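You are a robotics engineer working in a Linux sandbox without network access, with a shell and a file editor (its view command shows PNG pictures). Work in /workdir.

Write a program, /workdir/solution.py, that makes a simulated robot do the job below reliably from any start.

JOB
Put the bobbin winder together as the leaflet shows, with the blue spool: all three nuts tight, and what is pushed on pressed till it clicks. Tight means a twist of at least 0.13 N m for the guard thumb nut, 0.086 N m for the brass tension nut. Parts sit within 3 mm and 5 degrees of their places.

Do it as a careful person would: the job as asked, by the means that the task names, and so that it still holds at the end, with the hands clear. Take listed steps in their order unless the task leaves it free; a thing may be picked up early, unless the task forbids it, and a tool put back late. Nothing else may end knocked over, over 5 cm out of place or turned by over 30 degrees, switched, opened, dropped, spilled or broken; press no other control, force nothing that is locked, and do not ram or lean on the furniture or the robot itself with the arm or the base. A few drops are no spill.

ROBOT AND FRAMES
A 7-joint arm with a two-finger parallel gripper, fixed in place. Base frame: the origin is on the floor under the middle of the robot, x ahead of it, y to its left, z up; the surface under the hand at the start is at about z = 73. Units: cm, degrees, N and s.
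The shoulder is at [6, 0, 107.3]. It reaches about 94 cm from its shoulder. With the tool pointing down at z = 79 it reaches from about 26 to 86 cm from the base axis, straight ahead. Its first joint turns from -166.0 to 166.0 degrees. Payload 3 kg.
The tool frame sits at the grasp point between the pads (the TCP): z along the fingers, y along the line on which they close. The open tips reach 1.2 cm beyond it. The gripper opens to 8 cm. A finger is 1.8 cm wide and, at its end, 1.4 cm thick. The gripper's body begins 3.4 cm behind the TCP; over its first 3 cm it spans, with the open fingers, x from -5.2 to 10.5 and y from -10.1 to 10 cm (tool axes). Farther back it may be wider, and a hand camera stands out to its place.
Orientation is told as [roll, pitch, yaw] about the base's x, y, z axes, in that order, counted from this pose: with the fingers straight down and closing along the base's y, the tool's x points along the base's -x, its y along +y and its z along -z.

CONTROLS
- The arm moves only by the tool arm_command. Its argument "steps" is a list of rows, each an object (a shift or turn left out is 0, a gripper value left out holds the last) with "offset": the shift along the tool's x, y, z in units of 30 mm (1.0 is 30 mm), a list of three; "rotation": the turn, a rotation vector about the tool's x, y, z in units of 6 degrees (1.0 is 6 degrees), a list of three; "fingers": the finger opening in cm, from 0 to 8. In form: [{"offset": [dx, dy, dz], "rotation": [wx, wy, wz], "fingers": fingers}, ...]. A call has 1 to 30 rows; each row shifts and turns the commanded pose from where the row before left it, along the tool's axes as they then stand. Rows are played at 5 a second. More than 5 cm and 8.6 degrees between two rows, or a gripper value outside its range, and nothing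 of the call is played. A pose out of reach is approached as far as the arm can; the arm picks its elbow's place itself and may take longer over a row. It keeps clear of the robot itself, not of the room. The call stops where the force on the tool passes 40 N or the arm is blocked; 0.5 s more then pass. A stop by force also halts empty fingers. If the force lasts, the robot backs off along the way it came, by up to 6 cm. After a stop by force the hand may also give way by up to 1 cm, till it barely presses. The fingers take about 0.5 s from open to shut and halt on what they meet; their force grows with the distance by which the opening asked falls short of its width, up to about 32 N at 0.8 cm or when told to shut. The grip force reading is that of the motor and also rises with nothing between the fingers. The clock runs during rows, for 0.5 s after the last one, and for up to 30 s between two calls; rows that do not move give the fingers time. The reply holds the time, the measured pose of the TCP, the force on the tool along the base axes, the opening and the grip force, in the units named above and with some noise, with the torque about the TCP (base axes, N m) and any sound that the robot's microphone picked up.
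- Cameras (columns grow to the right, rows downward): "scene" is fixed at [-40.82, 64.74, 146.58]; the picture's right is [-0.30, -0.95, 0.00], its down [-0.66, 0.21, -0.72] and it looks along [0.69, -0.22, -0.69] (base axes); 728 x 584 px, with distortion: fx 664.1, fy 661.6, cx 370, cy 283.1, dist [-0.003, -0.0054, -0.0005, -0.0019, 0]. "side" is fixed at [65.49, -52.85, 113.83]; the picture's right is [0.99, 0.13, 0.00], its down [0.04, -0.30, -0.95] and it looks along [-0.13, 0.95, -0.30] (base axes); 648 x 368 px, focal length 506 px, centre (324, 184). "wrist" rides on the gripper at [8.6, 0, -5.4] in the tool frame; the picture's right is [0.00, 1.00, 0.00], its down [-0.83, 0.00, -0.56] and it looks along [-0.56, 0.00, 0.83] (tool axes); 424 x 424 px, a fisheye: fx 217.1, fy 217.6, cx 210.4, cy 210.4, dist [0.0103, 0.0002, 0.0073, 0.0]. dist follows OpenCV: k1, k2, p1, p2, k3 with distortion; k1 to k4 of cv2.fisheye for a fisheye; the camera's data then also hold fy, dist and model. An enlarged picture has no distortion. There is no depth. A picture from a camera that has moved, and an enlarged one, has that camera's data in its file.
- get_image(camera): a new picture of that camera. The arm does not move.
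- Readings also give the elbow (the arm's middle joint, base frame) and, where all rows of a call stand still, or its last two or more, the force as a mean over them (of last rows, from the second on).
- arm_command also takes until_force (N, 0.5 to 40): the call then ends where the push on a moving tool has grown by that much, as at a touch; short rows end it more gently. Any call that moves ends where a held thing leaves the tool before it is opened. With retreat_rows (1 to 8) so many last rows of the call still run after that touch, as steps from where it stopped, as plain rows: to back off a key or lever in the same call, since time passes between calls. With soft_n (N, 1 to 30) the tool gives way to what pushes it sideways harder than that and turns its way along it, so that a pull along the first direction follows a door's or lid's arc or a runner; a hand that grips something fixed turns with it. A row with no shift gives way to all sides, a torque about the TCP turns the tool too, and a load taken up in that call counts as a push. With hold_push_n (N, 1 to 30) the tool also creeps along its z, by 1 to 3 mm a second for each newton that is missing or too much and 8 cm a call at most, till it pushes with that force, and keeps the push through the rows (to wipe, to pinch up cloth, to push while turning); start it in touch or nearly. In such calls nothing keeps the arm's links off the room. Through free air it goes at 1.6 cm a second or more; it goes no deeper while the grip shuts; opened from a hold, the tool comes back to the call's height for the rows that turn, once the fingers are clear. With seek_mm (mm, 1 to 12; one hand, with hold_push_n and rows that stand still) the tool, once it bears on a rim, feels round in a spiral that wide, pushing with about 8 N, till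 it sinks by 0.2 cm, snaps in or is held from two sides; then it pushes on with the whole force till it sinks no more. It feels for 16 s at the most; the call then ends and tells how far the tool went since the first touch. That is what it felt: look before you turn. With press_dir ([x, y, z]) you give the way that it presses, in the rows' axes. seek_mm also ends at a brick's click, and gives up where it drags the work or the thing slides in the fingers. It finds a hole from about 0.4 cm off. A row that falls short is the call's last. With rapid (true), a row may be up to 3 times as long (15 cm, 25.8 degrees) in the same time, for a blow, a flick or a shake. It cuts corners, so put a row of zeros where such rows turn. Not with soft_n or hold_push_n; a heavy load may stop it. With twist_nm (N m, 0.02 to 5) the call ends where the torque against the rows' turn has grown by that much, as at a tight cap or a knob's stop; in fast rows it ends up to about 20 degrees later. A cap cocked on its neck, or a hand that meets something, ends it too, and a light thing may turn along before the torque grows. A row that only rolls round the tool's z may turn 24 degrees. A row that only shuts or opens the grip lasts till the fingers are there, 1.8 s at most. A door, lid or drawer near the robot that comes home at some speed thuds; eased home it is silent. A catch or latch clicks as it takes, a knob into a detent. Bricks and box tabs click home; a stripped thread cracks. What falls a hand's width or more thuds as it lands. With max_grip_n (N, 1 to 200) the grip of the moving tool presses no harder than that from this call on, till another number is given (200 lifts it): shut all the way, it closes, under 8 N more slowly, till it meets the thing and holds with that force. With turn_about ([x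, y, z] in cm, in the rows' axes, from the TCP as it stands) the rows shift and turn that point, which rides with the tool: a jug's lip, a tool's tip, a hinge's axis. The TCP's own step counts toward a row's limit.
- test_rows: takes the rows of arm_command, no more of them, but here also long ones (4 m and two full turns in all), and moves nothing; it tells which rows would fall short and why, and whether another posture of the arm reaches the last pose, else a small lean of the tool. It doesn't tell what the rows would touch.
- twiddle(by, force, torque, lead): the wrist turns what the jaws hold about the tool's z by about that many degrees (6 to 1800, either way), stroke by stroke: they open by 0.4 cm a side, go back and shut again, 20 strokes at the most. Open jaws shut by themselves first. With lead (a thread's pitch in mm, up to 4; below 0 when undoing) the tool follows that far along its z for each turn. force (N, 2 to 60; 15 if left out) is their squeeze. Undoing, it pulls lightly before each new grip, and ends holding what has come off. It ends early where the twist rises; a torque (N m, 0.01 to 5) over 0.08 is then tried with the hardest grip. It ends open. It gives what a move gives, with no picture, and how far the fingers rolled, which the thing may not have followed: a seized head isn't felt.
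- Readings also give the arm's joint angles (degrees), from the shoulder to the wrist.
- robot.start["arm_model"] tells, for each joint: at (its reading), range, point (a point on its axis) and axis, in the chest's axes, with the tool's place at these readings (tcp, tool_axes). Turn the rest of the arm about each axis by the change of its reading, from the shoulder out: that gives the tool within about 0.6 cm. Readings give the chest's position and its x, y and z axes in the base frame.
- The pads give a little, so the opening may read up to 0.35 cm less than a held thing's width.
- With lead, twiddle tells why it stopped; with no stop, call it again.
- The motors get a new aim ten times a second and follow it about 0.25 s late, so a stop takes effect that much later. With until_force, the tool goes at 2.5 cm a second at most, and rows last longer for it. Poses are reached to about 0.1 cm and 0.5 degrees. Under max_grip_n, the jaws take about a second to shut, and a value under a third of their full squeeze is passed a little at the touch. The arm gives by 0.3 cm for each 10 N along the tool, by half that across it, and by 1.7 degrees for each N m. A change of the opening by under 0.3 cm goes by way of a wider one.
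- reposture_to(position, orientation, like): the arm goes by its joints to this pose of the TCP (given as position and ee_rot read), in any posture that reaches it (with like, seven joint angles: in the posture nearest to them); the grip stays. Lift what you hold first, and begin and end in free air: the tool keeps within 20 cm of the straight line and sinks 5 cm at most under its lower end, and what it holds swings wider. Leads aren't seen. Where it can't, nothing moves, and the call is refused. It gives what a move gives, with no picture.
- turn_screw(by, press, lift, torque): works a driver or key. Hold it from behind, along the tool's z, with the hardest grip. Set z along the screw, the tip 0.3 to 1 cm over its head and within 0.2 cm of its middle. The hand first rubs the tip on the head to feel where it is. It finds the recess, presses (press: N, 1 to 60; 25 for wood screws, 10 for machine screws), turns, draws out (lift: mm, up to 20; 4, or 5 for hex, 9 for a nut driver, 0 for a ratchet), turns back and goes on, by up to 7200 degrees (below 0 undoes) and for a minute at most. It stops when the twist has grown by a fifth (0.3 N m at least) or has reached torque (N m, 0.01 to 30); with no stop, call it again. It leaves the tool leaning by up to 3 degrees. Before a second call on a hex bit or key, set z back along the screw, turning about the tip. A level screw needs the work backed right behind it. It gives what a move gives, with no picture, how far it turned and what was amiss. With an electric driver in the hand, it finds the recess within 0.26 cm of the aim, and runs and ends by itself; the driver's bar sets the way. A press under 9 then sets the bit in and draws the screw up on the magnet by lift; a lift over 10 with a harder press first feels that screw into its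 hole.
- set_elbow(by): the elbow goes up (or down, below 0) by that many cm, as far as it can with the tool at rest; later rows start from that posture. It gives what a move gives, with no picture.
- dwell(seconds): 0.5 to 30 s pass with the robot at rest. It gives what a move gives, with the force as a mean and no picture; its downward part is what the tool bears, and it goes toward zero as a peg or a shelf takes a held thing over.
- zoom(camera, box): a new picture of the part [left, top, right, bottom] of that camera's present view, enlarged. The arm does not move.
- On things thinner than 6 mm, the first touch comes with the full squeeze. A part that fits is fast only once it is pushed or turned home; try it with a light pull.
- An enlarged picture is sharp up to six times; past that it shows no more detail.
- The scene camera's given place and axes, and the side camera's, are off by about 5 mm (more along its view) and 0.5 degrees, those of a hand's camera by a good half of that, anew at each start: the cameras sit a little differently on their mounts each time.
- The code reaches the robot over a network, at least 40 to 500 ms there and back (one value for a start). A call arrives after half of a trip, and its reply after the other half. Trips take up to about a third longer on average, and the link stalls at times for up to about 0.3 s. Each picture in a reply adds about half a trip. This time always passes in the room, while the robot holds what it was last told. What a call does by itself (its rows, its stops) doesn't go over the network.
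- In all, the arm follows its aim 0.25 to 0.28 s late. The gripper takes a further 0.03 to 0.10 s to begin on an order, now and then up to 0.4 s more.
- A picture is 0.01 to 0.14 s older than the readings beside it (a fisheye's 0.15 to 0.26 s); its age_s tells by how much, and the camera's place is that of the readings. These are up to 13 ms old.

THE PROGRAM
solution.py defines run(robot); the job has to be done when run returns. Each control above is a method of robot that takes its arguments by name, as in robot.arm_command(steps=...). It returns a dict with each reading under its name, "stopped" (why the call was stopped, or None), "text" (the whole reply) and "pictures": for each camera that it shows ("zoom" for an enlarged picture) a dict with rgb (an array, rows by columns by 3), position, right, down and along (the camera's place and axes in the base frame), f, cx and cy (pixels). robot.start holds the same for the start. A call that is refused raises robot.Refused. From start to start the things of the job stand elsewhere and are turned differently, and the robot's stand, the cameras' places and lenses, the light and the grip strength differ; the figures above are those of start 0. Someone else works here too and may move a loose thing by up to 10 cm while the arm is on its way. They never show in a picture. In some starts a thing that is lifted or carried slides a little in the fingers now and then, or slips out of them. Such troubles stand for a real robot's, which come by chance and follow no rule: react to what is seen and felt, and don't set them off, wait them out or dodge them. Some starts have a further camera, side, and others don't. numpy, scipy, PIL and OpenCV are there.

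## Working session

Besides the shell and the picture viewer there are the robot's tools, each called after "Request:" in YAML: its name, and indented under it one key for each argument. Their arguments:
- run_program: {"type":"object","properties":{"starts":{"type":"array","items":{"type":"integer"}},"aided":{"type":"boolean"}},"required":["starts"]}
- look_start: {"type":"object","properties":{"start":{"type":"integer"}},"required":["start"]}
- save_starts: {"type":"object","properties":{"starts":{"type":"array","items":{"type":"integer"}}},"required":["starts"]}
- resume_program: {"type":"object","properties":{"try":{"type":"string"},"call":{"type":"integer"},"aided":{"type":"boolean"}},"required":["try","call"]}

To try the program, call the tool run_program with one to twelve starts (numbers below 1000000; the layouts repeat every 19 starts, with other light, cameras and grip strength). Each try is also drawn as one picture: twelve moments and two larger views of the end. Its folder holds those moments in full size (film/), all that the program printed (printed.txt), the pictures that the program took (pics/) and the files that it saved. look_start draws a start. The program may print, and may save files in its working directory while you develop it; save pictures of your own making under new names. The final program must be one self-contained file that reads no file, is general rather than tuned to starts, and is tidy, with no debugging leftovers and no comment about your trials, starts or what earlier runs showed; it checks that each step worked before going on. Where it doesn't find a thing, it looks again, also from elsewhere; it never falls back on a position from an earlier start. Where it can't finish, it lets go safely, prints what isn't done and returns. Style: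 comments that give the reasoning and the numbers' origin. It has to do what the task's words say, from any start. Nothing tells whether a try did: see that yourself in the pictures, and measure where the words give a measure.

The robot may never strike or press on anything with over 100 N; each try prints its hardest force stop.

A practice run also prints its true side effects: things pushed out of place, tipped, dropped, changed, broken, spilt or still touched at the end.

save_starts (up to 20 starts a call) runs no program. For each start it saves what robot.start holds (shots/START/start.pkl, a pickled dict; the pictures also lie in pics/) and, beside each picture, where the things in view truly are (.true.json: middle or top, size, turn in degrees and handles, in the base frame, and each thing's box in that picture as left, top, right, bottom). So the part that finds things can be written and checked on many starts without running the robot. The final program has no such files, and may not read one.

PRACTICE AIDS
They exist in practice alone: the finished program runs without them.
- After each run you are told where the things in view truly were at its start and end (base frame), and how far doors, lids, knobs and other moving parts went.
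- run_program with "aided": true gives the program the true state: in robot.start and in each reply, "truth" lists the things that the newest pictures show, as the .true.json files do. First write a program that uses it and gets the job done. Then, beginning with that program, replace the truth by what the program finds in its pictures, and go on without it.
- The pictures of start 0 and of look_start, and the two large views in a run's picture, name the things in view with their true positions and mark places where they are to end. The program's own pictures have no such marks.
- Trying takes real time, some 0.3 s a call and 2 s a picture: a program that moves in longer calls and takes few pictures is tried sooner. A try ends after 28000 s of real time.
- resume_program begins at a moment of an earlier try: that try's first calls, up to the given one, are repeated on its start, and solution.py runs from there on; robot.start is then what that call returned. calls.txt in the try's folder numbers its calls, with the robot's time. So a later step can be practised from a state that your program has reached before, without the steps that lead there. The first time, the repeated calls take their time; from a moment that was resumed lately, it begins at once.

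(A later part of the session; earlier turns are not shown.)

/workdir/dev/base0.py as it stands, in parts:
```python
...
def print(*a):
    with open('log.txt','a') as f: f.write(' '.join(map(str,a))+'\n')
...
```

```bash
cd /workdir; cat src/i_plans.py
```

```text
# ----------------------------------------------------------------------------------------------
# Choosing how to take a part and where to put it. Lower costs are better.
# ----------------------------------------------------------------------------------------------

# `way` is the part's kind, or one of its other ways. `yaw` is about the way the fingers close. `lean` counts from the part's
# axis, but from the vertical in a `rough` grip, which only serves to carry. Where room or reach is lacking,
# the guard is taken off its middle (`shift`), and any part with the pads' edge (`short`) or askew.
Grip = collections.namedtuple('Grip', 'way rough yaw lean shift short skew')
LEANS = (0, 7, 15, 25, 35, 45, 53, 62)
STEEPEST = 56                       # tilted farther than this, the hand meets the table
HAND_ROOM = 0.3                     # the least that the hand keeps from anything
RELEASE = 0.8                       # how much wider than a part the fingers open to let it go


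def bare_grip(thing, grip):
    """The tool's pose for a grip, without regard to what is in the way, and the part's width between the pads."""
    kind, pose, wish = grip.way, thing.pose, heading(grip.yaw)
    if kind.symmetry == 1:
        line = pose.R[:, 1]
    elif 12 < pose.tilt < 168:      # the hand is 20 cm wide, so only a level line leaves it room
        line = unit(cross(Z, pose.axis))
    else:
        line = unit(wish - (wish @ pose.axis) * pose.axis)
    line = turn(Z * grip.skew) @ line * np.sign(line @ wish)
    up = Z if grip.rough else pose.axis
    down = unit((up @ line) * line - up)
    R = np.column_stack([cross(line, down), line, down]) @ turn(-Y * grip.lean)
    pivot, width, skew = pose((grip.shift, 0, kind.pivot)), kind.width, np.radians(abs(grip.skew))
    if kind.symmetry == 1:
        width = (width + 1.4 * np.sin(skew)) / np.cos(skew)
    elif skew:
        across = (pose(thing.shape.corners) - pivot) @ line
        pivot, width = pivot + line * (across.max() + across.min()) / 2, np.ptp(across)
    return Pose(pivot - (kind.tips + TIP - kind.pivot) * R[:, 2] - grip.short * unit(flat(R[:, 2])), R), width


def pad_cover(thing, grip, tool):
    """The length of the part that the pads cover; their edge may miss a round part's middle by a little."""
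    low, high = grip.way.band
    line = tool.local(thing.pose([(grip.shift, 0, z) for z in np.linspace(low, high, 40)]))
    beyond = min(0.1 * grip.way.width, 0.3) * (grip.short > 0)
    covered = (np.abs(line[:, 0]) < 0.85 + beyond) & (line[:, 2] > TIP - PAD) & (line[:, 2] < TIP + beyond)
    return (high - low) * covered.mean()


def take(room, thing, grip, hand_room=HAND_ROOM):
    """(cost, tool's pose, opening) of a grip raised till the fingertips are free, or None if it has no room."""
    options, (lowest, width) = [], bare_grip(thing, grip)
    for opening, cost in ((min(width + 1.6, 8.0), 0.0), (min(width + 0.9, 8.0), 0.5)):
        tool, fingers = lowest, np.vstack([finger_skin(round(gap, 1)) for gap in (opening, min(width + 0.5, 8.0))])
        for _ in range(6):
            lacking = 0.15 - room.clearance(tool(fingers), enough=0.15)
            if lacking < 0.03:
                break
            tool, cost = tool.shifted(Z * lacking), cost + lacking
        if lacking >= 0.03 or pad_cover(thing, grip, tool) < min(0.35, np.ptp(grip.way.band) / 2):
            continue
        hand = room.clearance(tool(HAND), enough=1.5)
        if hand >= hand_room and within_reach(tool, -0.2):
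            beside = room.clearance(tool(fingers) + 0.6 * Z, [thing], 0.7)
            options.append((cost + (1.5 - hand) + 4 * (0.7 - beside), tool, opening))
    return min(options, key=lambda option: option[0], default=None)


def posture_cost(tool):
    """Grows with the tool's tilt, towards the ends of joint 7's range and at the end of the arm's reach."""
    stretch, twist = posture(tool)
    twist = abs(twist - np.mean(TWIST_RANGE)) / (np.ptp(TWIST_RANGE) / 2)
    return angle_between(tool.axis, -Z) / 15 + twist ** 2 + 20 * max(0.0, twist - 1) + max(0.0, stretch - 70.8)


def cheapest_first(candidates, weigh):
    """Takes (cost so far, item) pairs and yields what `weigh` makes of the items, as (further cost, ...),
    cheapest first. An item is only weighed when it might be the next."""
    waiting = []
    for cost, item in [*sorted(candidates, key=lambda candidate: candidate[0]), (np.inf, None)]:
        waiting.sort(key=lambda entry: entry[0])
        while waiting and waiting[0][0] <= cost:
            yield waiting.pop(0)[1]
        weighed = item is not None and weigh(item)
        if weighed:
            waiting.append((cost + weighed[0], (item, *weighed[1:])))


def grips(room, thing, most_lean, rough, makeshift):
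    """Yields (grip, tool's pose, opening) for the grips that have room, `makeshift` ones included or not."""
    pose, shifts, skews = thing.pose, [0], [0]
    if thing.kind.symmetry == 1:
        yaws, shifts, skews = pose.yaw + np.array([-90, 90]), (0, -2.5, 2.5, -5, 5), (0, -15, 15, -28, 28)
    elif 12 < pose.tilt < 168:
        yaws, skews = bearing(pose.axis) + np.array([-90, 90]), (0, -20, 20, -40, 40, -60, 60, 90)
        if thing.shape is SPOOL_PIN:    # as it swings square between the pads, it would lever the winder aside
            skews = [0]
    else:
        yaws = np.arange(0, 360, 15)
    leans = {side * lean for lean in LEANS for side in (-1, 1) if lean <= most_lean}
    choices = itertools.product(thing.kind.ways if rough else [thing.kind], [rough], yaws, leans, shifts,
                                *(((0, 0.5), skews) if makeshift else ([0], [0])))
    tools = {grip: bare_grip(thing, grip)[0] for grip in itertools.starmap(Grip, choices)}
    return cheapest_first([(posture_cost(tool) + abs(grip.lean) / 30 * (not rough) + abs(grip.shift) / 3 + 4 * grip.short
                            + abs(grip.skew) / 8, grip) for grip, tool in tools.items()
                           if angle_between(tool.axis, -Z) < STEEPEST and within_reach(tool, -0.3)],
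                          lambda grip: take(room, thing, grip))


def gripped(thing, grip, tool):
    """The part's pose in the tool's frame once the pads have centred and squared it. A round part is
    as good one way round as another, so its y is taken to run from pad to pad."""
    hold = tool.inverse() * thing.pose
    if grip.skew or grip.short:
        return hold
    pivot = hold((grip.shift, 0, grip.way.pivot))
    hold = hold.turned(turn_vector(swing(hold.axis, hold.axis * (1, 0, 1))), pivot)
    if thing.kind.symmetry == 1:
        hold = hold.turned(turn_vector(swing(hold.R[:, 1], Y * np.sign(hold.R[1, 1]))), pivot)
    elif not thing.kind.symmetry:
        hold = Pose(hold.p, np.column_stack([cross(Y, hold.axis), Y, hold.axis]))
    return hold.shifted(-Y * pivot[1])


class Place:
    """Where a part is to be put. Its pose may be turned about the vertical by any of `yaws`, a dict of their
    costs. `depth` is how far it slides onto a pin or into a hole on the way down, or 0 on open ground, and
    `guide` is the shape and pose of what has that pin or hole. A place on the winder is told with the
    pose of its `body`."""

    def __init__(self, pose, yaws, depth=0.0, guide=None, body=None):
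        self.pose, self.yaws, self.depth, self.guide, self.body = pose, yaws, depth, guide, body

    def move(self, motion):
        self.pose, self.guide = motion * self.pose, (self.guide[0], motion * self.guide[1])

    def follow(self, body):
        self.move(body * self.body.inverse())
        self.body = body

    def turned(self, thing, yaw):
        return self.pose.turned((self.pose.axis if self.depth else Z) * yaw, self.pose(thing.shape.middle))


ANY_YAW = dict.fromkeys(range(0, 360, 15), 0.0)
CAMERA = np.array([8.6, 0.0, -5.4])


def placings(room, thing, hold, place):
    """Yields (yaw, tool's pose) for the turns of a place at which the part and the hand have room."""
    def weigh(yaw):
        tool, pose = tools[yaw], place.turned(thing, yaw)
        hand = room.clearance(tool(HAND), [thing], 1.5)
        # On open ground it does no harm if the fingertips touch a little before the part.
        fingers = tool(finger_skin(round(thing.width + RELEASE, 1))) + Z * (0.0 if place.depth else 0.3)
        if hand < HAND_ROOM or room.clearance(fingers, [thing], 0.1) < 0.0:
            return None
        cost = (1.5 - hand) + 4 * (0.6 - room.clearance(fingers + 0.6 * Z, [thing], 0.6))
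        if not place.depth:
            return (cost, tool) if room.vacant(pose(thing.shape.points), thing) else None
        eye, mouth = tool(CAMERA) + Z * (place.depth + 2.0), pose((0, 0, place.depth + 0.1))[None]
        return cost + 1.5 * any(shape.hides(at.local(mouth), at.local(eye), 0.3).any() for shape, at in room.solids([thing])
                                if shape.distance(at.local(mouth)) > 0.5), tool

    tools = {yaw: place.turned(thing, yaw) * hold.inverse() for yaw in place.yaws}
    return cheapest_first([(place.yaws[yaw] + posture_cost(tool), yaw) for yaw, tool in tools.items()
                           if (place.depth or angle_between(tool.axis, -Z) < STEEPEST) and within_reach(tool)
                           and within_reach(tool.shifted(Z * (place.depth + 4)))], weigh)


def seat(room, step):
    """A step's place. One on another part goes by where that part was seen to be."""
    pose, guide = step.seat, (BODY_TOP, room.body)
    if step.on:
        base = room.base(step)
        pose, guide = base.pose * Pose(Z * (step.seat.p[2] + step.short - base.pose.p[2])), (base.shape, room.body * base.pose)
    yaws = dict.fromkeys(range(0, 360, 360 // step.kind.symmetry), 0.0) if step.kind.symmetry else ANY_YAW
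    return Place(room.body * pose, yaws, step.depth, guide, room.body)


def open_spots(room, thing, count=10):
    """Level spots well within reach with room all round, the nearest first and none close to another."""
    spots = room.table([(x, y, 0) for x in np.arange(-54, 55, 2) for y in np.arange(-20, 21, 2)])
    around = np.vstack([circle(0, 0, 0, r, 0.8)[0] for r in np.linspace(0.5, min(thing.shape.size + 1.5, 4.0), 4)])
    chosen = []
    for spot in sorted(spots, key=lambda spot: norm(flat(spot - thing.middle)) + abs(radius(spot) - 60)):
        spot = flat(spot) + Z * room.ground(spot)
        if 45 < radius(spot) < 72 and all(norm(spot - other) > 4.5 for other in chosen) and room.vacant(spot + around, thing):
            chosen.append(spot)
            if len(chosen) == count:
                break
    return chosen


def upright_rests(room, thing, step):
    """Places where a part can stand while the hand takes a better grip."""
    if thing.shape in SPIGOTS:
        holes = [perch for perch in room.perches(thing.kind)
                 if all(norm(other.pose.p - perch.p) > 2.0 for other in room.loose if other is not thing and not other.lost)]
        places = [Place(room.body * step.seat, ANY_YAW, step.depth, (BODY_TOP, room.body), room.body)]
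        places += [Place(hole, ANY_YAW, step.depth, (SOCKET, hole.shifted(-Z * SOCKET_FLOOR))) for hole in holes]
        return [place for place in places if radius(place.pose.p) < 77]
    # Set down at the twist that it will have on the body, a guard can be taken with any grip that serves there.
    twist = room.body.yaw - azimuth(room.body.p)
    yaws = {yaw: abs(wrap(yaw)) / 40 for yaw in ANY_YAW} if thing.kind.symmetry else ANY_YAW
    return [Place(standing(spot, azimuth(spot) + twist), yaws) for spot in open_spots(room, thing)]


def lying(shape, R, spot):
    """The pose at which a shape that is turned by R touches the ground over a spot."""
    pose = Pose((0, 0, 0), R)
    return pose.shifted(spot - flat(pose(shape.middle)) - Z * shape.lowest(pose))


def righting_tilts(thing):
    """Tilts from which a fallen part topples nearer to upright than it is, with 12 degrees to spare; the best first."""
    if thing.kind.symmetry or thing.shape in SPIGOTS:
        return []
    rests, tilts = toppling(thing.shape), []
    for rest in resting_tilts(thing.shape):
        if rest < thing.pose.tilt - 30:
            limit = np.flatnonzero(rests == rest)[-1] - 12
            tilts += [(rest + limit) / 2, limit]
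    return tilts


def tilted_rests(room, thing, tilt):
    """Places for a part at a tilt about the line between the pads."""
    return [Place(lying(thing.shape, turn(Y * side * tilt), spot), ANY_YAW)
            for spot in open_spots(room, thing, 4) for side in (-1, 1)]


def nearer_rests(room, thing):
    """Places for a part just as it lies. With its top towards the robot, the hand can best lean over it."""
    return [Place(lying(thing.shape, turn(Z * (azimuth(spot) + 180 - bearing(thing.pose.axis))) @ thing.pose.R, spot),
                  {yaw: abs(wrap(yaw)) / 20 * (45 < thing.pose.tilt < 168) for yaw in ANY_YAW})
            for spot in open_spots(room, thing)]


# The part's pose (one that is alike at both ends may be seen the other way up), how it is taken, where it
# goes (None for its seat) and the tool's pose there.
Move = collections.namedtuple('Move', 'pose grip tool place there')


@contextlib.contextmanager
def supposing(thing, pose):
    """Plans as if a thing were elsewhere."""
    known, thing.pose = thing.pose, pose
    try:
        yield
    finally:
        thing.pose = known


def best_move(room, thing, step, regripped, approve, carry=True):
    """The best approved way to get a part nearer to its seat, or None: straight there; else to stand somewhere
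    for a better grip; else to be turned over; else to be carried to where one of these will work."""
    poses = [thing.pose]
    if thing.either_way:
        poses.append(flipped(thing.shape, thing.pose))
        poses = sorted((pose for pose in poses if pose.tilt < 110), key=lambda pose: pose.axis @ heading(azimuth(pose.p)))

    @functools.cache
    def leads_on(place, yaw):
        pose = place.turned(thing, yaw)
        same = norm(pose(thing.shape.middle) - thing.middle) < 3.0 and angle_between(pose.axis, thing.pose.axis) < 20
        if same or leads_on.cache_info().currsize > 12:     # each of these looks ahead takes seconds
            return False
        with supposing(thing, pose):
            return best_move(room, thing, step, True, lambda move: True, False) is not None

    def first(find_places, most_lean, rough=False, carrying=False):
        for pose in poses:
            with supposing(thing, pose):
                places, hopeless = None, set()
                for grip, tool, _ in grips(room, thing, most_lean, rough, carrying):
                    places = find_places() if places is None else places
                    hold = tool.inverse() * pose if carrying else gripped(thing, grip, tool)
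                    thing.width = bare_grip(thing, grip)[1]
                    for place in places:
                        # What a lean allows at a place doesn't depend on the side from which a round part was taken.
                        alike = place, grip.way, round(bearing(hold.axis[[0, 2]]) / 4)
                        if alike in hopeless and not carrying and not thing.kind.symmetry:
                            continue
                        yaw, there = next((found for found in itertools.islice(placings(room, thing, hold, place), 4)
                                           if not carrying or leads_on(place, found[0])), (None, None))
                        if there is None:
                            hopeless.add(alike)
                            continue
                        if carrying:    # the place is told by the hold as the pads leave it, and only one yaw leads on
                            place = Place(there * gripped(thing, grip, tool), {0: 0.0, -15: 5.0, 15: 5.0})
                        move = Move(pose, grip, tool, place, there)
                        if approve(move):
                            return move
        return None

    # The tilt of a small, squat part in the fingers is hard to see, so it should be known from the start.
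    if poses[0].tilt < (4 if thing.shape.squat and not thing.kind.symmetry else 12):
        move = first(lambda: [seat(room, step)], 45 if regripped else 15)
        if move:
            return move._replace(place=None)
    move = first(lambda: upright_rests(room, thing, step), 62)
    with supposing(thing, poses[0]):
        tilts = righting_tilts(thing)
    for tilt in tilts:
        move = move or first(lambda: tilted_rests(room, thing, tilt), 53, rough=True)
    return move or (first(lambda: nearer_rests(room, thing), 53, rough=True, carrying=True) if carry else None)


def nudges(room, thing):
    """Yields the tool's poses at the start and the end of pushes with shut fingers that slide a part to
    where it can be taken."""
    shape, fingers = thing.shape, finger_skin(0.0)
    points, floor = thing.pose(shape.corners) + 0.25 * Z, shape.lowest(thing.pose)
    touching = min(room.clearance(points, [thing]), 0.0) - 0.05

    def behind(way, yaw, lean, aside):
        tool = hand_pose(thing.middle + aside * cross(Z, way), yaw, lean)
        tool = tool.shifted(Z * (floor + 0.15 - tool(fingers)[:, 2].min()) - flat(TIP * tool.axis))
        while shape.distance(thing.pose.local(tool(fingers))).min() < 0.4:
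            tool = tool.shifted(-0.2 * way)
        return tool

    def weigh(shift):
        way, shares = unit(shift), np.linspace(0, 1, int(norm(shift)) + 2)
        if any(room.clearance(points + s * shift, [thing], 0.1) < touching for s in shares):
            return None
        tools = [behind(way, bearing(way) + yaw, lean, aside)
                 for yaw in range(0, 360, 90) for lean in (0, -25, 25, -35, 45) for aside in (0, -0.6, 0.6)]
        for tool in sorted(tools, key=posture_cost):
            path = [tool.shifted(s * shift) for s in shares]
            if all(within_reach(pose, -0.2) and room.clearance(pose(fingers), [thing], 0.1) >= 0.1
                   and room.clearance(pose(HAND), [thing], HAND_ROOM) >= HAND_ROOM for pose in path):
                end = thing.middle + shift
                with supposing(thing, thing.pose.shifted(shift + Z * (room.ground(end) - room.ground(thing.middle)))):
                    return next(grips(room, thing, 53, True, False), None) and (posture_cost(tool), path[0], path[-1])
        return None

    shifts = [length * heading(room.body.yaw + a) for length in (4, 7, 11) for a in range(0, 360, 15)]
    costs = [(norm(shift) / 4 + max(0.0, radius(end) - 65) / 3 + 3 * (room.ground(end) < floor - 1.0), shift)
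             for shift in shifts for end in [thing.middle + shift] if room.on_table(end, 6.0)]
    return (found[1:] for found in cheapest_first(costs, weigh))
```

```bash
cd /workdir; cat /tmp/exp.py; ls runs | tail -12; cat runs/026*/printed.txt | head -60; cat dev/plantest.py; python3 - <<'E'
import pickle
s=pickle.load(open('runs/025_start108/start.pkl','rb'))
print(s.keys()); print(s['arm_model'])
E
```

```text
def run(robot):
    f = Fitter(robot); arm = f.arm
    def P(p, rpy): return tool_pose(dict(position=p, ee_rot=rpy))
    def show(tag):
        r = arm.reading; print(tag, r['position'], r['ee_rot'], r['joint angles'], r['elbow'], [l for l in r['text'].split('\n') if 'reach' in l])
    def go(goal, z):
        up, over = arm.aim.shifted(Z * max(0, z - arm.aim.p[2])), goal.shifted(Z * max(0, z - goal.p[2]))
        for part in (straight(arm.aim, up), *np.array_split(np.array(arc(up, over)), 4), straight(over, goal)):
            arm.follow(list(part), rest=1); show('   ')
    go(P([53.31, 18.16, 78.58], [-0.4, 28.7, 160.2]), 90); show('pick')
    go(P([37.43, 45.11, 85.44], [0.2, -61.8, 101.4]), 85.5); show('there')
    arm.reading = robot.set_elbow(by=20); arm.aim = arm.tool; show('elbow')
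    arm.line(P([37.57, 44.83, 84.74], [0.5, -61.9, 105.6])); show('b')
    go(P([37.3, 45.69, 90.21], [0.0, -25.0, 90.1]), 90); show('c')
    go(P([37.3, 45.69, 90.21], [0.0, 0.0, 90.1]), 90); show('d')
024_start106
024_start107
025_start108
025_start109
025_start110
025_start111
025_start112
025_start113
025_start114
025_start115
026_start108
rooms
    [41.8, 24.63, 100.39] [0.0, 0.0, 0.0] [34.0, -14.3, 0.6, 145.1, 0.2, 49.2, 34.4] [6.4, 0.27, 139.88] []
    [45.12, 23.27, 97.4] [-6.7, -4.7, 46.2] [35.1, -10.0, -3.4, 147.6, -10.0, 36.7, -6.5] [8.61, 0.98, 139.98] []
    [47.86, 21.73, 95.02] [-14.7, 1.5, 83.7] [34.1, -5.5, -6.0, 148.4, -22.3, 27.4, -37.0] [10.83, 2.09, 139.74] []
    [50.72, 20.06, 92.45] [-15.2, 16.3, 120.1] [31.1, 0.5, -7.8, 146.8, -42.9, 20.4, -60.0] [13.95, 3.45, 138.86] []
    [53.28, 18.14, 89.96] [-0.2, 28.9, 160.4] [29.0, 6.8, -9.8, 142.7, -66.4, 18.0, -78.9] [17.18, 4.58, 137.89] []
    [53.31, 18.11, 78.52] [-0.2, 28.5, 160.2] [33.3, 26.5, -15.3, 132.8, -93.8, 11.2, -47.7] [24.86, 10.0, 131.79] []
pick [53.31, 18.11, 78.52] [-0.2, 28.5, 160.2] [33.3, 26.5, -15.3, 132.8, -93.8, 11.2, -47.7] [24.86, 10.0, 131.79] []
    [53.29, 18.17, 85.48] [-0.3, 28.4, 160.1] [31.7, 14.4, -13.4, 139.7, -76.0, 14.5, -68.1] [20.23, 6.6, 136.02] []
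    [51.15, 25.52, 85.57] [-23.6, 14.1, 142.4] [30.6, 19.3, -11.8, 132.6, -102.3, -5.3, -21.4] [22.64, 7.52, 134.48] []
    [47.63, 32.55, 85.54] [-33.4, -11.0, 134.4] [-17.2, 33.7, 42.1, 125.7, -132.9, -3.3, 17.1] [29.18, -1.28, 130.56] []
    [42.95, 39.18, 85.6] [-29.8, -38.8, 126.9] [-26.2, 55.1, 54.4, 123.4, -131.1, -5.4, 22.8] [34.4, -6.63, 121.49] []
    [37.38, 45.13, 85.58] [0.4, -61.6, 101.0] [-18.5, 67.6, 51.4, 118.4, -120.2, -17.7, 28.4] [37.63, -3.81, 114.66] []
    [37.5, 45.11, 85.46] [0.0, -61.8, 101.6] [-18.2, 67.7, 51.0, 117.9, -120.4, -18.3, 28.2] [37.36, -4.05, 114.26] []
there [37.5, 45.11, 85.46] [0.0, -61.8, 101.6] [-18.2, 67.7, 51.0, 117.9, -120.4, -18.3, 28.2] [37.36, -4.05, 114.26] []
elbow [37.39, 45.16, 85.45] [0.1, -61.9, 101.6] [-6.1, 56.1, 37.5, 122.9, -93.0, -31.4, 8.9] [36.27, 2.01, 119.62] ['out of reach, approached as far as the arm can: row 1']
b [37.58, 44.8, 84.71] [-0.1, -61.9, 106.1] [-5.3, 58.9, 37.2, 115.6, -108.4, -32.6, 21.7] [36.8, 2.09, 118.0] []
    [37.6, 44.8, 90.04] [-0.1, -61.8, 106.1] [-11.0, 54.8, 45.5, 115.9, -119.2, -30.3, 36.0] [35.82, 0.19, 120.83] []
    [37.56, 45.1, 90.01] [3.6, -49.1, 98.7] [0.8, 41.4, 36.0, 115.6, -120.5, -29.0, 53.2] [31.83, 5.02, 126.66] []
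    [37.48, 45.36, 90.06] [2.8, -37.0, 94.4] [20.4, 31.8, 19.4, 112.1, -129.0, -29.6, 76.8] [26.94, 10.65, 129.7] []
    [37.33, 45.49, 90.15] [1.8, -31.0, 92.2] [32.9, 29.5, 9.1, 108.9, -136.3, -30.9, 91.5] [24.24, 13.5, 130.85] []
    [37.26, 45.72, 90.15] [0.0, -25.0, 90.1] [45.9, 29.2, -1.4, 105.1, -144.7, -32.6, 106.8] [21.84, 16.1, 130.96] []
    [37.29, 45.75, 90.18] [-0.1, -25.0, 90.1] [46.0, 29.2, -1.5, 105.0, -144.8, -32.6, 106.9] [21.84, 16.1, 130.96] []
c [37.29, 45.75, 90.18] [-0.1, -25.0, 90.1] [46.0, 29.2, -1.5, 105.0, -144.8, -32.6, 106.9] [21.84, 16.1, 130.96] []
    [37.29, 45.75, 90.18] [-0.1, -25.0, 90.1] [46.0, 29.2, -1.5, 105.0, -144.8, -32.6, 106.9] [21.84, 16.1, 130.96] []
    [37.24, 45.65, 90.11] [-0.3, -23.0, 90.3] [41.4, 30.0, 6.6, 102.5, -157.1, -32.7, 118.6] [22.55, 15.84, 130.66] ['out of reach, approached as far as the arm can: row 1 (row 1: joint 6, 7 at its end (1 is at the shoulder); short by 0.1 cm and 4.0 degrees)']
    [37.2, 45.54, 90.03] [-0.4, -22.9, 90.3] [41.3, 29.9, 6.6, 102.7, -157.0, -32.5, 118.4] [22.55, 15.84, 130.66] ['out of reach, approached as far as the arm can: row 1 (row 1: joint 6, 7 at its end (1 is at the shoulder); short by 0.2 cm and 8.0 degrees)']
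Traceback (most recent call last):
  File "solution.py", line 2610, in run
    go(P([37.3, 45.69, 90.21], [0.0, 0.0, 90.1]), 90); show('d')
    ~~^^^^^^^^^^^^^^^^^^^^^^^^^^^^^^^^^^^^^^^^^^^^^^^
  File "solution.py", line 2604, in go
    arm.follow(list(part), rest=1); show('   ')
    ~~~~~~~~~~^^^^^^^^^^^^^^^^^^^^
  File "solution.py", line 842, in follow
    if self.command(rows, **options):
       ~~~~~~~~~~~~^^^^^^^^^^^^^^^^^
  File "solution.py", line 2560, in call
    stopped = call0(self, rows, **a); r = self.reading; a = dict(steps=rows, **a); control = 'mv'
  File "solution.py", line 827, in command
    self.reading = self.robot.arm_command(steps=rows, **options)
                   ~~~~~~~~~~~~~~~~~~~~~~^^^^^^^^^^^^^^^^^^^^^^^
Refused: row 1 steps farther than a row can; nothing moved
exec(open('/workdir/dev/rooms.py').read())
import time
for s in map(int,sys.argv[1:]):
    room=load_room('rooms',str(s));out=[];t0=time.time()
    for step in STEPS:
        th=next((t for t in room.loose if t.kind is step.kind and not t.lost),None);txt=''
        for n in range(4):
            if th is None: break
            plan=best_move(room,th,step,n>0,lambda m:True)
            if plan is None: txt+=' NOPLAN r%.0f tilt%.0f'%(radius(th.middle),th.pose.tilt);break
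            th.pose,g,tool,place,there=plan;rough=g.rough;_,_,op=take(room,th,g)
            if abs(g.lean)>15 and not(th.shape is FELT and abs(g.lean)==35) or place or not(easy_twist(tool) and easy_twist(there)) or g.shift or g.skew or op<th.kind.width+1.2:
                txt+=' [r%.0f t%.0f L%d%s%s%s%s]'%(radius(th.middle),th.pose.tilt,g.lean,' sh%.1f'%g.shift if g.shift else '',(' sk%d'%g.skew if g.skew else '')+(' short' if g.short else ''),' narrow' if op<th.kind.width+1.2 else '',(' ->rest t%.0f'%place.pose.tilt if place else '')+('' if easy_twist(tool) and easy_twist(there) else ' TW %d %d'%(posture(tool)[1],posture(there)[1])))
            if place is None: break
            th.pose=there*tool.inverse()*th.pose if rough else standing(place.pose.p*(1,1,0)+Z*(place.pose.p[2] if place.pose.tilt<1 else room.ground(place.pose.p)),(there*gripped(th,g,tool)).yaw)
        if txt: out.append(step.kind.name+txt)
        if th: room.loose.remove(th)
        m=Thing(step.kind,step.seat);room.mounted.append(m)
    print(s,'%.0fs'%(time.time()-t0),'seats r<=%.0f'%max(radius(room.body(st.seat.p)) for st in STEPS),'; '.join(out),flush=True)
dict_keys(['stopped', 'text', 't', 'position', 'ee_rot', 'ft_force', 'wrist_torque', 'finger_gap', 'grip_force', 'joint angles', 'elbow', 'chest position', 'chest axes', 'arm_model', 'pictures'])
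{'at': [33.96, -14.29, 0.57, 145.08, 0.18, 49.22, 34.4], 'range': [[-164.0, 164.0], [-99.0, 99.0], [-164.0, 164.0], [6.0, 174.0], [-164.0, 164.0], [-33.0, 179.0], [-209.0, 119.0]], 'point': [[6.0, 0.0, 0.0], [6.0, 0.0, 0.0], [-0.47, -4.36, 30.62], [6.11, 0.18, 32.66], [34.54, 19.66, 13.82], [34.54, 19.66, 13.82], [41.8, 24.63, 3.12]], 'axis': [[0.0, 0.0, 1.0], [-0.5586, 0.8294, 0.0], [-0.2048, -0.1379, 0.969], [-0.5665, 0.824, -0.0024], [0.6248, 0.4276, -0.6533], [-0.5648, 0.8252, 0.0], [-0.0002, -0.0002, -1.0]], 'slides': [False, False, False, False, False, False, False], 'tcp': [41.8, 24.63, -6.88], 'tool_axes': [[-1.0, 0.0001, 0.0002], [0.0001, 1.0, -0.0002], [-0.0002, -0.0002, -1.0]]}
```

```bash
cd /workdir; cat src/d_things.py src/f_room.py
```

```text
# ----------------------------------------------------------------------------------------------
# The things. Their sizes were measured by fitting these shapes to enlarged wrist pictures.
# ----------------------------------------------------------------------------------------------

TABLE = 73.0                        # the table's height as the task gives it
BODY_SIZE, BODY_HEIGHT = (12.5, 7.0), 4.2

# Places on the body, from the middle of its top; x runs to the right as the leaflet's view from above has it.
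SPOOL_BOSS, POST_BOSS, TENSION_STUD = (-8.5, 3.0), (0.5, -4.5), (-6.0, -4.2)
PULLEY_PIN, WHEEL_PIN, KNOB_PIN = (2.5, 3.0), (6.07, 3.0), (7.5, -4.2)
GUARD_STUDS = (0.0, 3.0), (10.2, 3.0)


def stud(top):
    return (top - 0.1, 0.3), (top, 0.3, 0.2)


def pin(top):
    return (top - 0.25, 0.3), (top, 0.3, 0.12)


FITTINGS = dict(
    pieces=(lathe((1.3, 0.9), at=SPOOL_BOSS) + lathe((1.3, 0.9), at=POST_BOSS)
            + lathe(*stud(3.0), at=GUARD_STUDS[0]) + lathe(*stud(3.0), at=GUARD_STUDS[1])
            + lathe((0.2, 0.465), *pin(1.33), at=PULLEY_PIN) + lathe((0.2, 0.57), *pin(1.77), at=WHEEL_PIN)
            + lathe((0.2, 0.59), *pin(1.33), at=KNOB_PIN) + lathe((0.78, 0.9), *stud(4.0), at=TENSION_STUD)),
    holes=[(*SPOOL_BOSS, 1.3, 0.445, 1), (*POST_BOSS, 1.3, 0.445, 1)])
SWITCH = (1.5, -7.25, -2.5, -1.0, 1.1, 0.25)        # on the front wall; the hand has to keep off it
BODY = Shape(**FITTINGS, boxes=[(0, 0, -BODY_HEIGHT, 0, *BODY_SIZE), SWITCH])
# The case's edges are rounded, so exact fits go by the fittings alone.
BODY_TOP = Shape(**FITTINGS, spacing=0.12)

PULLEY = Shape(lathe((1.2, 1.0)), holes=bore(0.33, 0, 1.2))
WHEEL = Shape(lathe((1.0, 2.45), (2.6, 0.7), *pin(3.9)), holes=[(0, 0, 1.0, 2.1, 1)])
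GUARD = Shape(boxes=[(0, 0, 0, 1.9, 6.3, 2.9)],
              holes=[(-5.1, 0, 1.9, 0.365, 1), (5.1, 0, 1.9, 0.365, 1), (0.97, 0, 1.9, 0.83, 1)])
THUMB_NUT = Shape(lathe((0.3, 0.7), (1.3, 1.1)), holes=bore(0.335, 0, 1.3))
POST = Shape(lathe((0.25, 0.19, 0.3), (1.3, 0.3), (3.5, 0.595), start=0.08), loop=(4.17, 0.49, 0.09))
KNOB = Shape(lathe((1.75, 1.38, 1.3)), holes=[(0, 0, 0, 0.4, -1)])
BOBBIN = Shape(lathe((0.1, 1.25), (1.0, 0.46), (1.1, 1.25)), holes=bore(0.32, 0, 1.1))
DISC = Shape(lathe((0.28, 1.3), start=0.12), holes=bore(0.36, 0, 0.4))
SPRING = Shape(lathe((1.4, 0.74), start=0.08), holes=bore(0.35, 0, 1.4))
BRASS_NUT = Shape(lathe((0.3, 0.8), (1.3, 1.3)), holes=bore(0.335, 0, 1.3))
SPOOL_PIN = Shape(lathe((0.17, 0.17, 0.27), (1.2, 0.27), (2.06, 0.89), *pin(9.19)))
FELT = Shape(lathe((0.4, 2.0)), holes=bore(0.38, 0, 0.4))
SPOOL = Shape(lathe((0.17, 1.7), (5.03, 1.62), (5.2, 1.7)), holes=bore(0.36, 0, 5.2))
CAP = Shape(lathe((0.3, 1.6), (1.6, 0.8)), holes=bore(0.33, 0, 1.6))
SPIGOTS = POST, SPOOL_PIN            # these stand in a hole; all other parts go over a pin or stud

TABLE_SIZE = (61.0, 25.0)           # half the table's length, and half the depth of its near part
TABLE_BACK = 14.0                   # how much farther back, beside the leaflet, a part could still be reached
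LEAFLET = Shape(boxes=[(0, 0.1, 0, 30.2, 21.0, 0.1)], spacing=0.2)
LEAFLET_LEAN = Pose((0, 0, 0), turn(-30 * X))

# The two boards, from the middle of their tops: the left has shouldered pegs and a socket, the right a socket.
BOARD_SIZE, BOARD_HEIGHT = (13.5, 14.5), 0.8
BOARD = Shape(boxes=[(0, 0, -BOARD_HEIGHT, 0, *BOARD_SIZE)], spacing=0.2)
PEGS, PEG_SHOULDER = [(10.0, -10.5), (4.0, -10.5), (0.0, -1.0)], 0.8
SOCKETS, SOCKET_FLOOR = [(9.0, -1.0), (8.5, 9.0)], 0.2
SOCKET = Shape(lathe((1.4, 1.19)), holes=[(0, 0, 1.4, 0.355, 1)])
BOARDS = [Shape(lathe((1.4, 1.19), at=SOCKETS[0]) + lathe((0.5, 0.26), at=(-2.5, -10.5))
                + [piece for peg in PEGS for piece in lathe((PEG_SHOULDER, 0.7), (1.3, 0.26), at=peg)], BOARD.boxes),
          Shape(lathe((1.4, 1.19), at=SOCKETS[1]), BOARD.boxes)]


TIP, PAD = 1.2, 2.1                 # how far the fingers reach beyond the TCP, and the length of their pads


class Kind:
    """A kind of part. The pads hold it between the heights `band`, where it is `width` across, with the
    fingertips down to the height `tips`. `symmetry` counts the turns about its axis at which it looks
    the same (0 for a round part), a `reversible` one looks alike at both ends, and `shades` bounds its
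    brightness beside the wood's. A part whose band may get out of reach when it falls over has `others`,
    further (band, width, tips) to carry it by."""

    def __init__(self, name, shape, colour, band, width, tips, symmetry=0, reversible=False, shades=(-9, 9), others=()):
        self.name, self.shape, self.colour, self.shades = name, shape, colour, shades
        self.band, self.width, self.tips = band, width, tips
        self.symmetry, self.reversible = symmetry, reversible
        self.pivot = (max(band[0], tips) + min(band[1], tips + PAD)) / 2      # the middle of what the pads cover
        self.ways = [self, *(Kind(name, shape, colour, *other) for other in others)]


# The fingertips end about 0.25 cm short of what lies under them, where a part is taken and where it goes.
KINDS = {kind.name: kind for kind in (
    Kind('drive wheel', WHEEL, 'grey', (1.0, 2.6), 1.4, 1.25, others=[((0.0, 1.0), 4.9, -0.3)]),
    Kind('motor pulley', PULLEY, 'brass', (0.0, 1.2), 2.0, 0.25, reversible=True),
    Kind('wheel guard', GUARD, 'teal', (0.0, 1.9), 5.8, 0.3, symmetry=1),
    Kind('thumb nut', THUMB_NUT, 'grey', (0.3, 1.3), 2.25, 0.3, shades=(-9, -0.25)),
    Kind('guide post', POST, 'grey', (1.25, 3.5), 1.2, 1.55, symmetry=2),
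    Kind('speed knob', KNOB, 'red', (0.0, 1.75), 2.76, 0.3),
    Kind('bobbin', BOBBIN, 'grey', (0.0, 1.1), 2.5, 0.15, reversible=True),
    Kind('tension disc', DISC, 'grey', (0.0, 0.4), 2.6, -0.3, reversible=True),
    Kind('spring', SPRING, 'grey', (0.0, 1.4), 1.5, 0.25, reversible=True),
    Kind('brass nut', BRASS_NUT, 'brass', (0.3, 1.3), 2.65, 0.3),
    Kind('spool pin', SPOOL_PIN, 'grey', (2.2, 8.9), 0.6, 4.9,
         others=[((1.2, 2.06), 1.78, 0.7), ((2.2, 8.9), 0.6, 2.6), ((2.2, 8.9), 0.6, 7.2)]),
    Kind('felt pad', FELT, 'red', (0.0, 0.4), 4.0, -0.3, reversible=True),
    Kind('blue spool', SPOOL, 'blue', (0.2, 5.0), 3.3, 2.4, reversible=True),
    Kind('spool cap', CAP, 'grey', (0.3, 1.6), 1.6, 0.5, shades=(0.1, 9), others=[((0.0, 0.3), 3.2, -0.6)]),
    Kind('green spool', SPOOL, 'green', (0.2, 5.0), 3.3, 2.4, reversible=True))}


CHAMFER = 0.3       # a part that is this far past the tip of its pin can no longer miss it


class Step:
    """A part's place on the body. It meets its pin, stud or hole at height `entry` and ends at `z`. Where the
    pin would meet the palm, the hand lets go `short` of that, and the part slides down the rest by itself.
    The guard is hollow, so its holes meet the studs `later` than its rim passes the spindle."""

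    def __init__(self, name, at, z, entry, clicks=False, torque=0.0, on=None, short=0.0, later=0.0):
        self.kind, self.seat, self.depth = KINDS[name], Pose((*at, z)), entry - z - short
        self.caught = self.depth - later - CHAMFER
        self.clicks, self.torque, self.on, self.short = clicks, torque, on, short


# The leaflet's steps in order. The heights are the sums of the sizes above.
STEPS = [
    Step('drive wheel', WHEEL_PIN, 0.2, 1.77),
    Step('motor pulley', PULLEY_PIN, 0.2, 1.33, clicks=True),
    Step('wheel guard', (5.1, 3.0), 0.0, 4.1, later=2.8),
    Step('thumb nut', GUARD_STUDS[0], 1.9, 3.0, torque=0.13),
    Step('thumb nut', GUARD_STUDS[1], 1.9, 3.0, torque=0.13),
    Step('guide post', POST_BOSS, 0.05, 1.3, clicks=True),
    Step('speed knob', KNOB_PIN, 0.2, 1.33, clicks=True),
    Step('bobbin', WHEEL_PIN, 2.8, 4.1, clicks=True, on='drive wheel'),
    Step('tension disc', TENSION_STUD, 0.78, 4.0),
    Step('tension disc', TENSION_STUD, 1.18, 4.0),
    Step('spring', TENSION_STUD, 1.58, 4.0),
    Step('brass nut', TENSION_STUD, 2.98, 4.0, torque=0.086),
    Step('spool pin', SPOOL_BOSS, 0.1, 1.3, clicks=True),
    Step('felt pad', SPOOL_BOSS, 2.3, 9.3, on='spool pin', short=3.3),
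    Step('blue spool', SPOOL_BOSS, 2.7, 9.3, on='spool pin'),
    Step('spool cap', SPOOL_BOSS, 7.9, 9.3, clicks=True, on='spool pin'),
]


def flipped(shape, pose):
    return pose.turned(180 * pose.R[:, 0], pose(shape.middle))


class Thing:
    def __init__(self, kind, pose=None):
        self.kind, self.shape, self.pose = kind, kind.shape, pose
        self.lost = pose is None        # then `pose`, if any, is where it was last seen
        self.width = kind.width         # between the pads, as it was last taken
        self.either_way = kind.reversible       # till it turns out which of its ends is the foot
        self.fast = False               # it has clicked or been tightened since it was last taken

    @property
    def middle(self):
        return self.pose(self.shape.middle)

    def flip(self):
        self.pose = flipped(self.shape, self.pose)

    def seen(self, pose):
        """Takes a pose from the pictures. Where they don't tell the ends apart, the last pose does."""
        last, self.pose, self.lost = self.pose, pose, False
        if self.kind.reversible and not self.either_way and pose.axis @ last.axis < 0:
            self.flip()


# ----------------------------------------------------------------------------------------------
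# What stands where, and whether the hand has room.
# ----------------------------------------------------------------------------------------------

def box_skin(xs, ys, zs, spacing):
    """Points on the faces of a box."""
    ticks = [np.linspace(a, b, int(np.ceil(abs(b - a) / spacing)) + 1) for a, b in (xs, ys, zs)]
    grid = np.stack(np.meshgrid(*ticks, indexing='ij'), -1)
    skin = np.ones(grid.shape[:3], bool)
    skin[1:-1, 1:-1, 1:-1] = False
    return grid[skin]


def hand_skin():
    """Points on the hand behind the fingers, in the tool's frame, as the side camera shows it."""
    palm = box_skin((-1.9, 1.9), (-10.2, 10.2), (-10.8, -3.5), 0.7)
    palm[:, 0] *= np.interp(palm[:, 2], (-10.8, -3.5), (2.7 / 1.9, 1.0))
    corners = np.array([(9.6, -5.0), (10.9, -7.0), (8.8, -8.5), (7.5, -6.6), (9.6, -5.0), (8.8, -8.5), (2.7, -9.2)])
    camera = [(x, y, z) for a, b in zip(corners, corners[1:]) for x, z in np.linspace(a, b, 6) for y in (-1.4, 0, 1.4)]
    wrist = [circle(0, 0, z, 5.0, 1.5)[0] for z in np.arange(-11, -26, -2.0)]
    return np.vstack([palm, camera, box_skin((-5.2, -2.9), (-2, 2), (-8.3, -4.5), 0.9),
                      box_skin((-2.5, 2.5), (-8.8, 10.7), (-14.5, -10.8), 1.9), *wrist])


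HAND = hand_skin()


@functools.cache
def finger_skin(gap):
    """Points on the fingers at an opening; what touches reaches the task's 1.2 cm beyond the TCP."""
    return np.vstack([box_skin((-min(a, 0.9), min(a, 0.9)), (y - b, y + b), (z0, TIP if z1 > 0 else z1), 0.45)
                      for _, y, z0, z1, a, b in finger_shape(gap).boxes])


@functools.cache
def assembly(mounted, above):
    """One shape, in the body's frame, for what its fittings and some mounted things have above a height."""
    pieces, boxes = [BODY_TOP.pieces], [BODY_TOP.boxes]
    for thing in mounted:
        x, y, z = thing.pose.p
        pieces.append(thing.shape.pieces + (x, y, z, z, 0, 0))
        boxes.append(thing.shape.boxes + (x, y, z, z, 0, 0))
    solids = [[(x, y, max(z0, above), z1, a, b) for x, y, z0, z1, a, b in np.vstack(rows) if z1 > above + 0.05]
              for rows in (pieces, boxes)]
    return Shape(*solids, BODY_TOP.holes)


class Room:
    """What is known of the table and all that stands on it."""

    def __init__(self):
        self.level = TABLE
        self.table = self.leaflet = self.body = None
        self.boards = []
        self.loose = [Thing(step.kind) for step in STEPS] + [Thing(KINDS['green spool'])]
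        self.mounted = []               # things whose poses count from the body's

    def solids(self, skip=()):
        """The shapes and poses of all that is known, but for the things (or the shape BODY) in `skip`."""
        solids = [(LEAFLET, self.leaflet), (BODY, self.body), *zip(BOARDS, self.boards)]
        return ([(shape, pose) for shape, pose in solids if pose is not None and shape not in skip]
                + [(thing.shape, self.body * thing.pose) for thing in self.mounted if thing not in skip]
                + [(thing.shape, thing.pose) for thing in self.loose if not thing.lost and thing not in skip])

    def fix(self, thing, step):
        """Counts a loose part as mounted at a step's seat."""
        self.loose.remove(thing)
        thing.pose = Pose(step.seat.p, self.body.R.T @ thing.pose.R)
        self.mounted.append(thing)

    def base(self, step):
        """The mounted part on which a step's part goes, if any."""
        return next((thing for thing in self.mounted if thing.kind.name == step.on), None)

    def winder(self):
        """The body's fittings and the parts on them as one shape."""
        return assembly(tuple(self.mounted), 0.0)

    def decks(self):
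        """The winder's level faces, the body's and the guard's: (pose of its middle, half sizes, what stands on it)."""
        faces = [(Pose(), BODY_SIZE)] + [(thing.pose * Pose(Z * GUARD.top), GUARD.boxes[0, 4:])
                                         for thing in self.mounted if thing.shape is GUARD]
        return [(self.body * face, size, assembly(tuple(self.mounted), face.p[2])) for face, size in faces]

    @property
    def ceiling(self):
        """The height of the highest thing on the body."""
        return self.level + BODY_HEIGHT + max([BODY.top] + [thing.pose.p[2] + thing.shape.top for thing in self.mounted])

    def ground(self, points):
        """The height of the table, the board or the winder under points."""
        height = self.level + BOARD_HEIGHT * np.any([within(board, BOARD_SIZE, points) for board in self.boards], 0)
        for deck, size, _ in self.decks():
            height = np.where(within(deck, size, points, -0.3), deck.p[2], height)     # its edges are rounded
        return height

    def on_table(self, points, margin):
        middle = self.table * Pose(Y * TABLE_BACK / 2)
        return within(middle, np.add(TABLE_SIZE, (0, TABLE_BACK / 2)), points, -margin)

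    def under_leaflet(self, points):
        """Which points lie over the leaflet's foot, a sheet that reaches back from its lower edge."""
        return within(self.leaflet * LEAFLET_LEAN.inverse() * Pose((0, 12, 0)), (21.5, 12.0), points)

    def perches(self, kind=None):
        """The places on the boards that take a kind of part, or any: pegs for flat rings, sockets for spigots."""
        pegs = [self.boards[0] * Pose((*peg, PEG_SHOULDER)) for peg in PEGS]
        sockets = [board * Pose((*socket, SOCKET_FLOOR)) for board, socket in zip(self.boards, SOCKETS)]
        return pegs * (kind is None or kind.shape in (DISC, FELT)) + sockets * (kind is None or kind.shape in SPIGOTS)

    def pins(self, kind):
        """The poses of a kind of part that has fallen onto its pin, or was left on it."""
        steps = STEPS[len(self.mounted):][:1]
        return [self.body * step.seat.shifted(Z * z) for step in steps if step.kind is kind for z in (0.0, 0.6)]

    def vacant(self, points, thing):
        """Whether the ground under points is level, on the table and free of all but one thing."""
        ground = self.ground(np.vstack([points + 0.4 * by for by in (X, -X, Y, -Y)]))
        floor = flat(points) + Z * ground[0]
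        return (np.ptp(ground) == 0 and ground[0] < self.level + 1.0 and within(self.table, TABLE_SIZE, floor, -2.5).all()
                and self.clearance(floor + 1.0 * Z, [thing], 1.0) > 0.95
                and all(np.linalg.norm(floor - other.middle, axis=1).min() > min(other.shape.size, 3.0) + 1.0
                        for other in self.loose if other is not thing and not other.lost))

    def clearance(self, points, skip=(), enough=3.0):
        """How near points come to anything, up to `enough`."""
        nearest = min(enough, points[:, 2].min() - self.level)
        low, high = points.min(0), points.max(0)
        for shape, pose in self.solids(skip):
            middle = pose(shape.middle)
            if norm(middle - np.clip(middle, low, high)) > shape.size + nearest:
                continue
            local = pose.local(points)
            near = (local[:, 2] < shape.top + nearest) & (np.hypot(local[:, 0], local[:, 1]) < shape.radius + nearest)
            if near.any():
                nearest = min(nearest, shape.distance(local[near]).min())
            if nearest < 0:
                break
        return nearest
```

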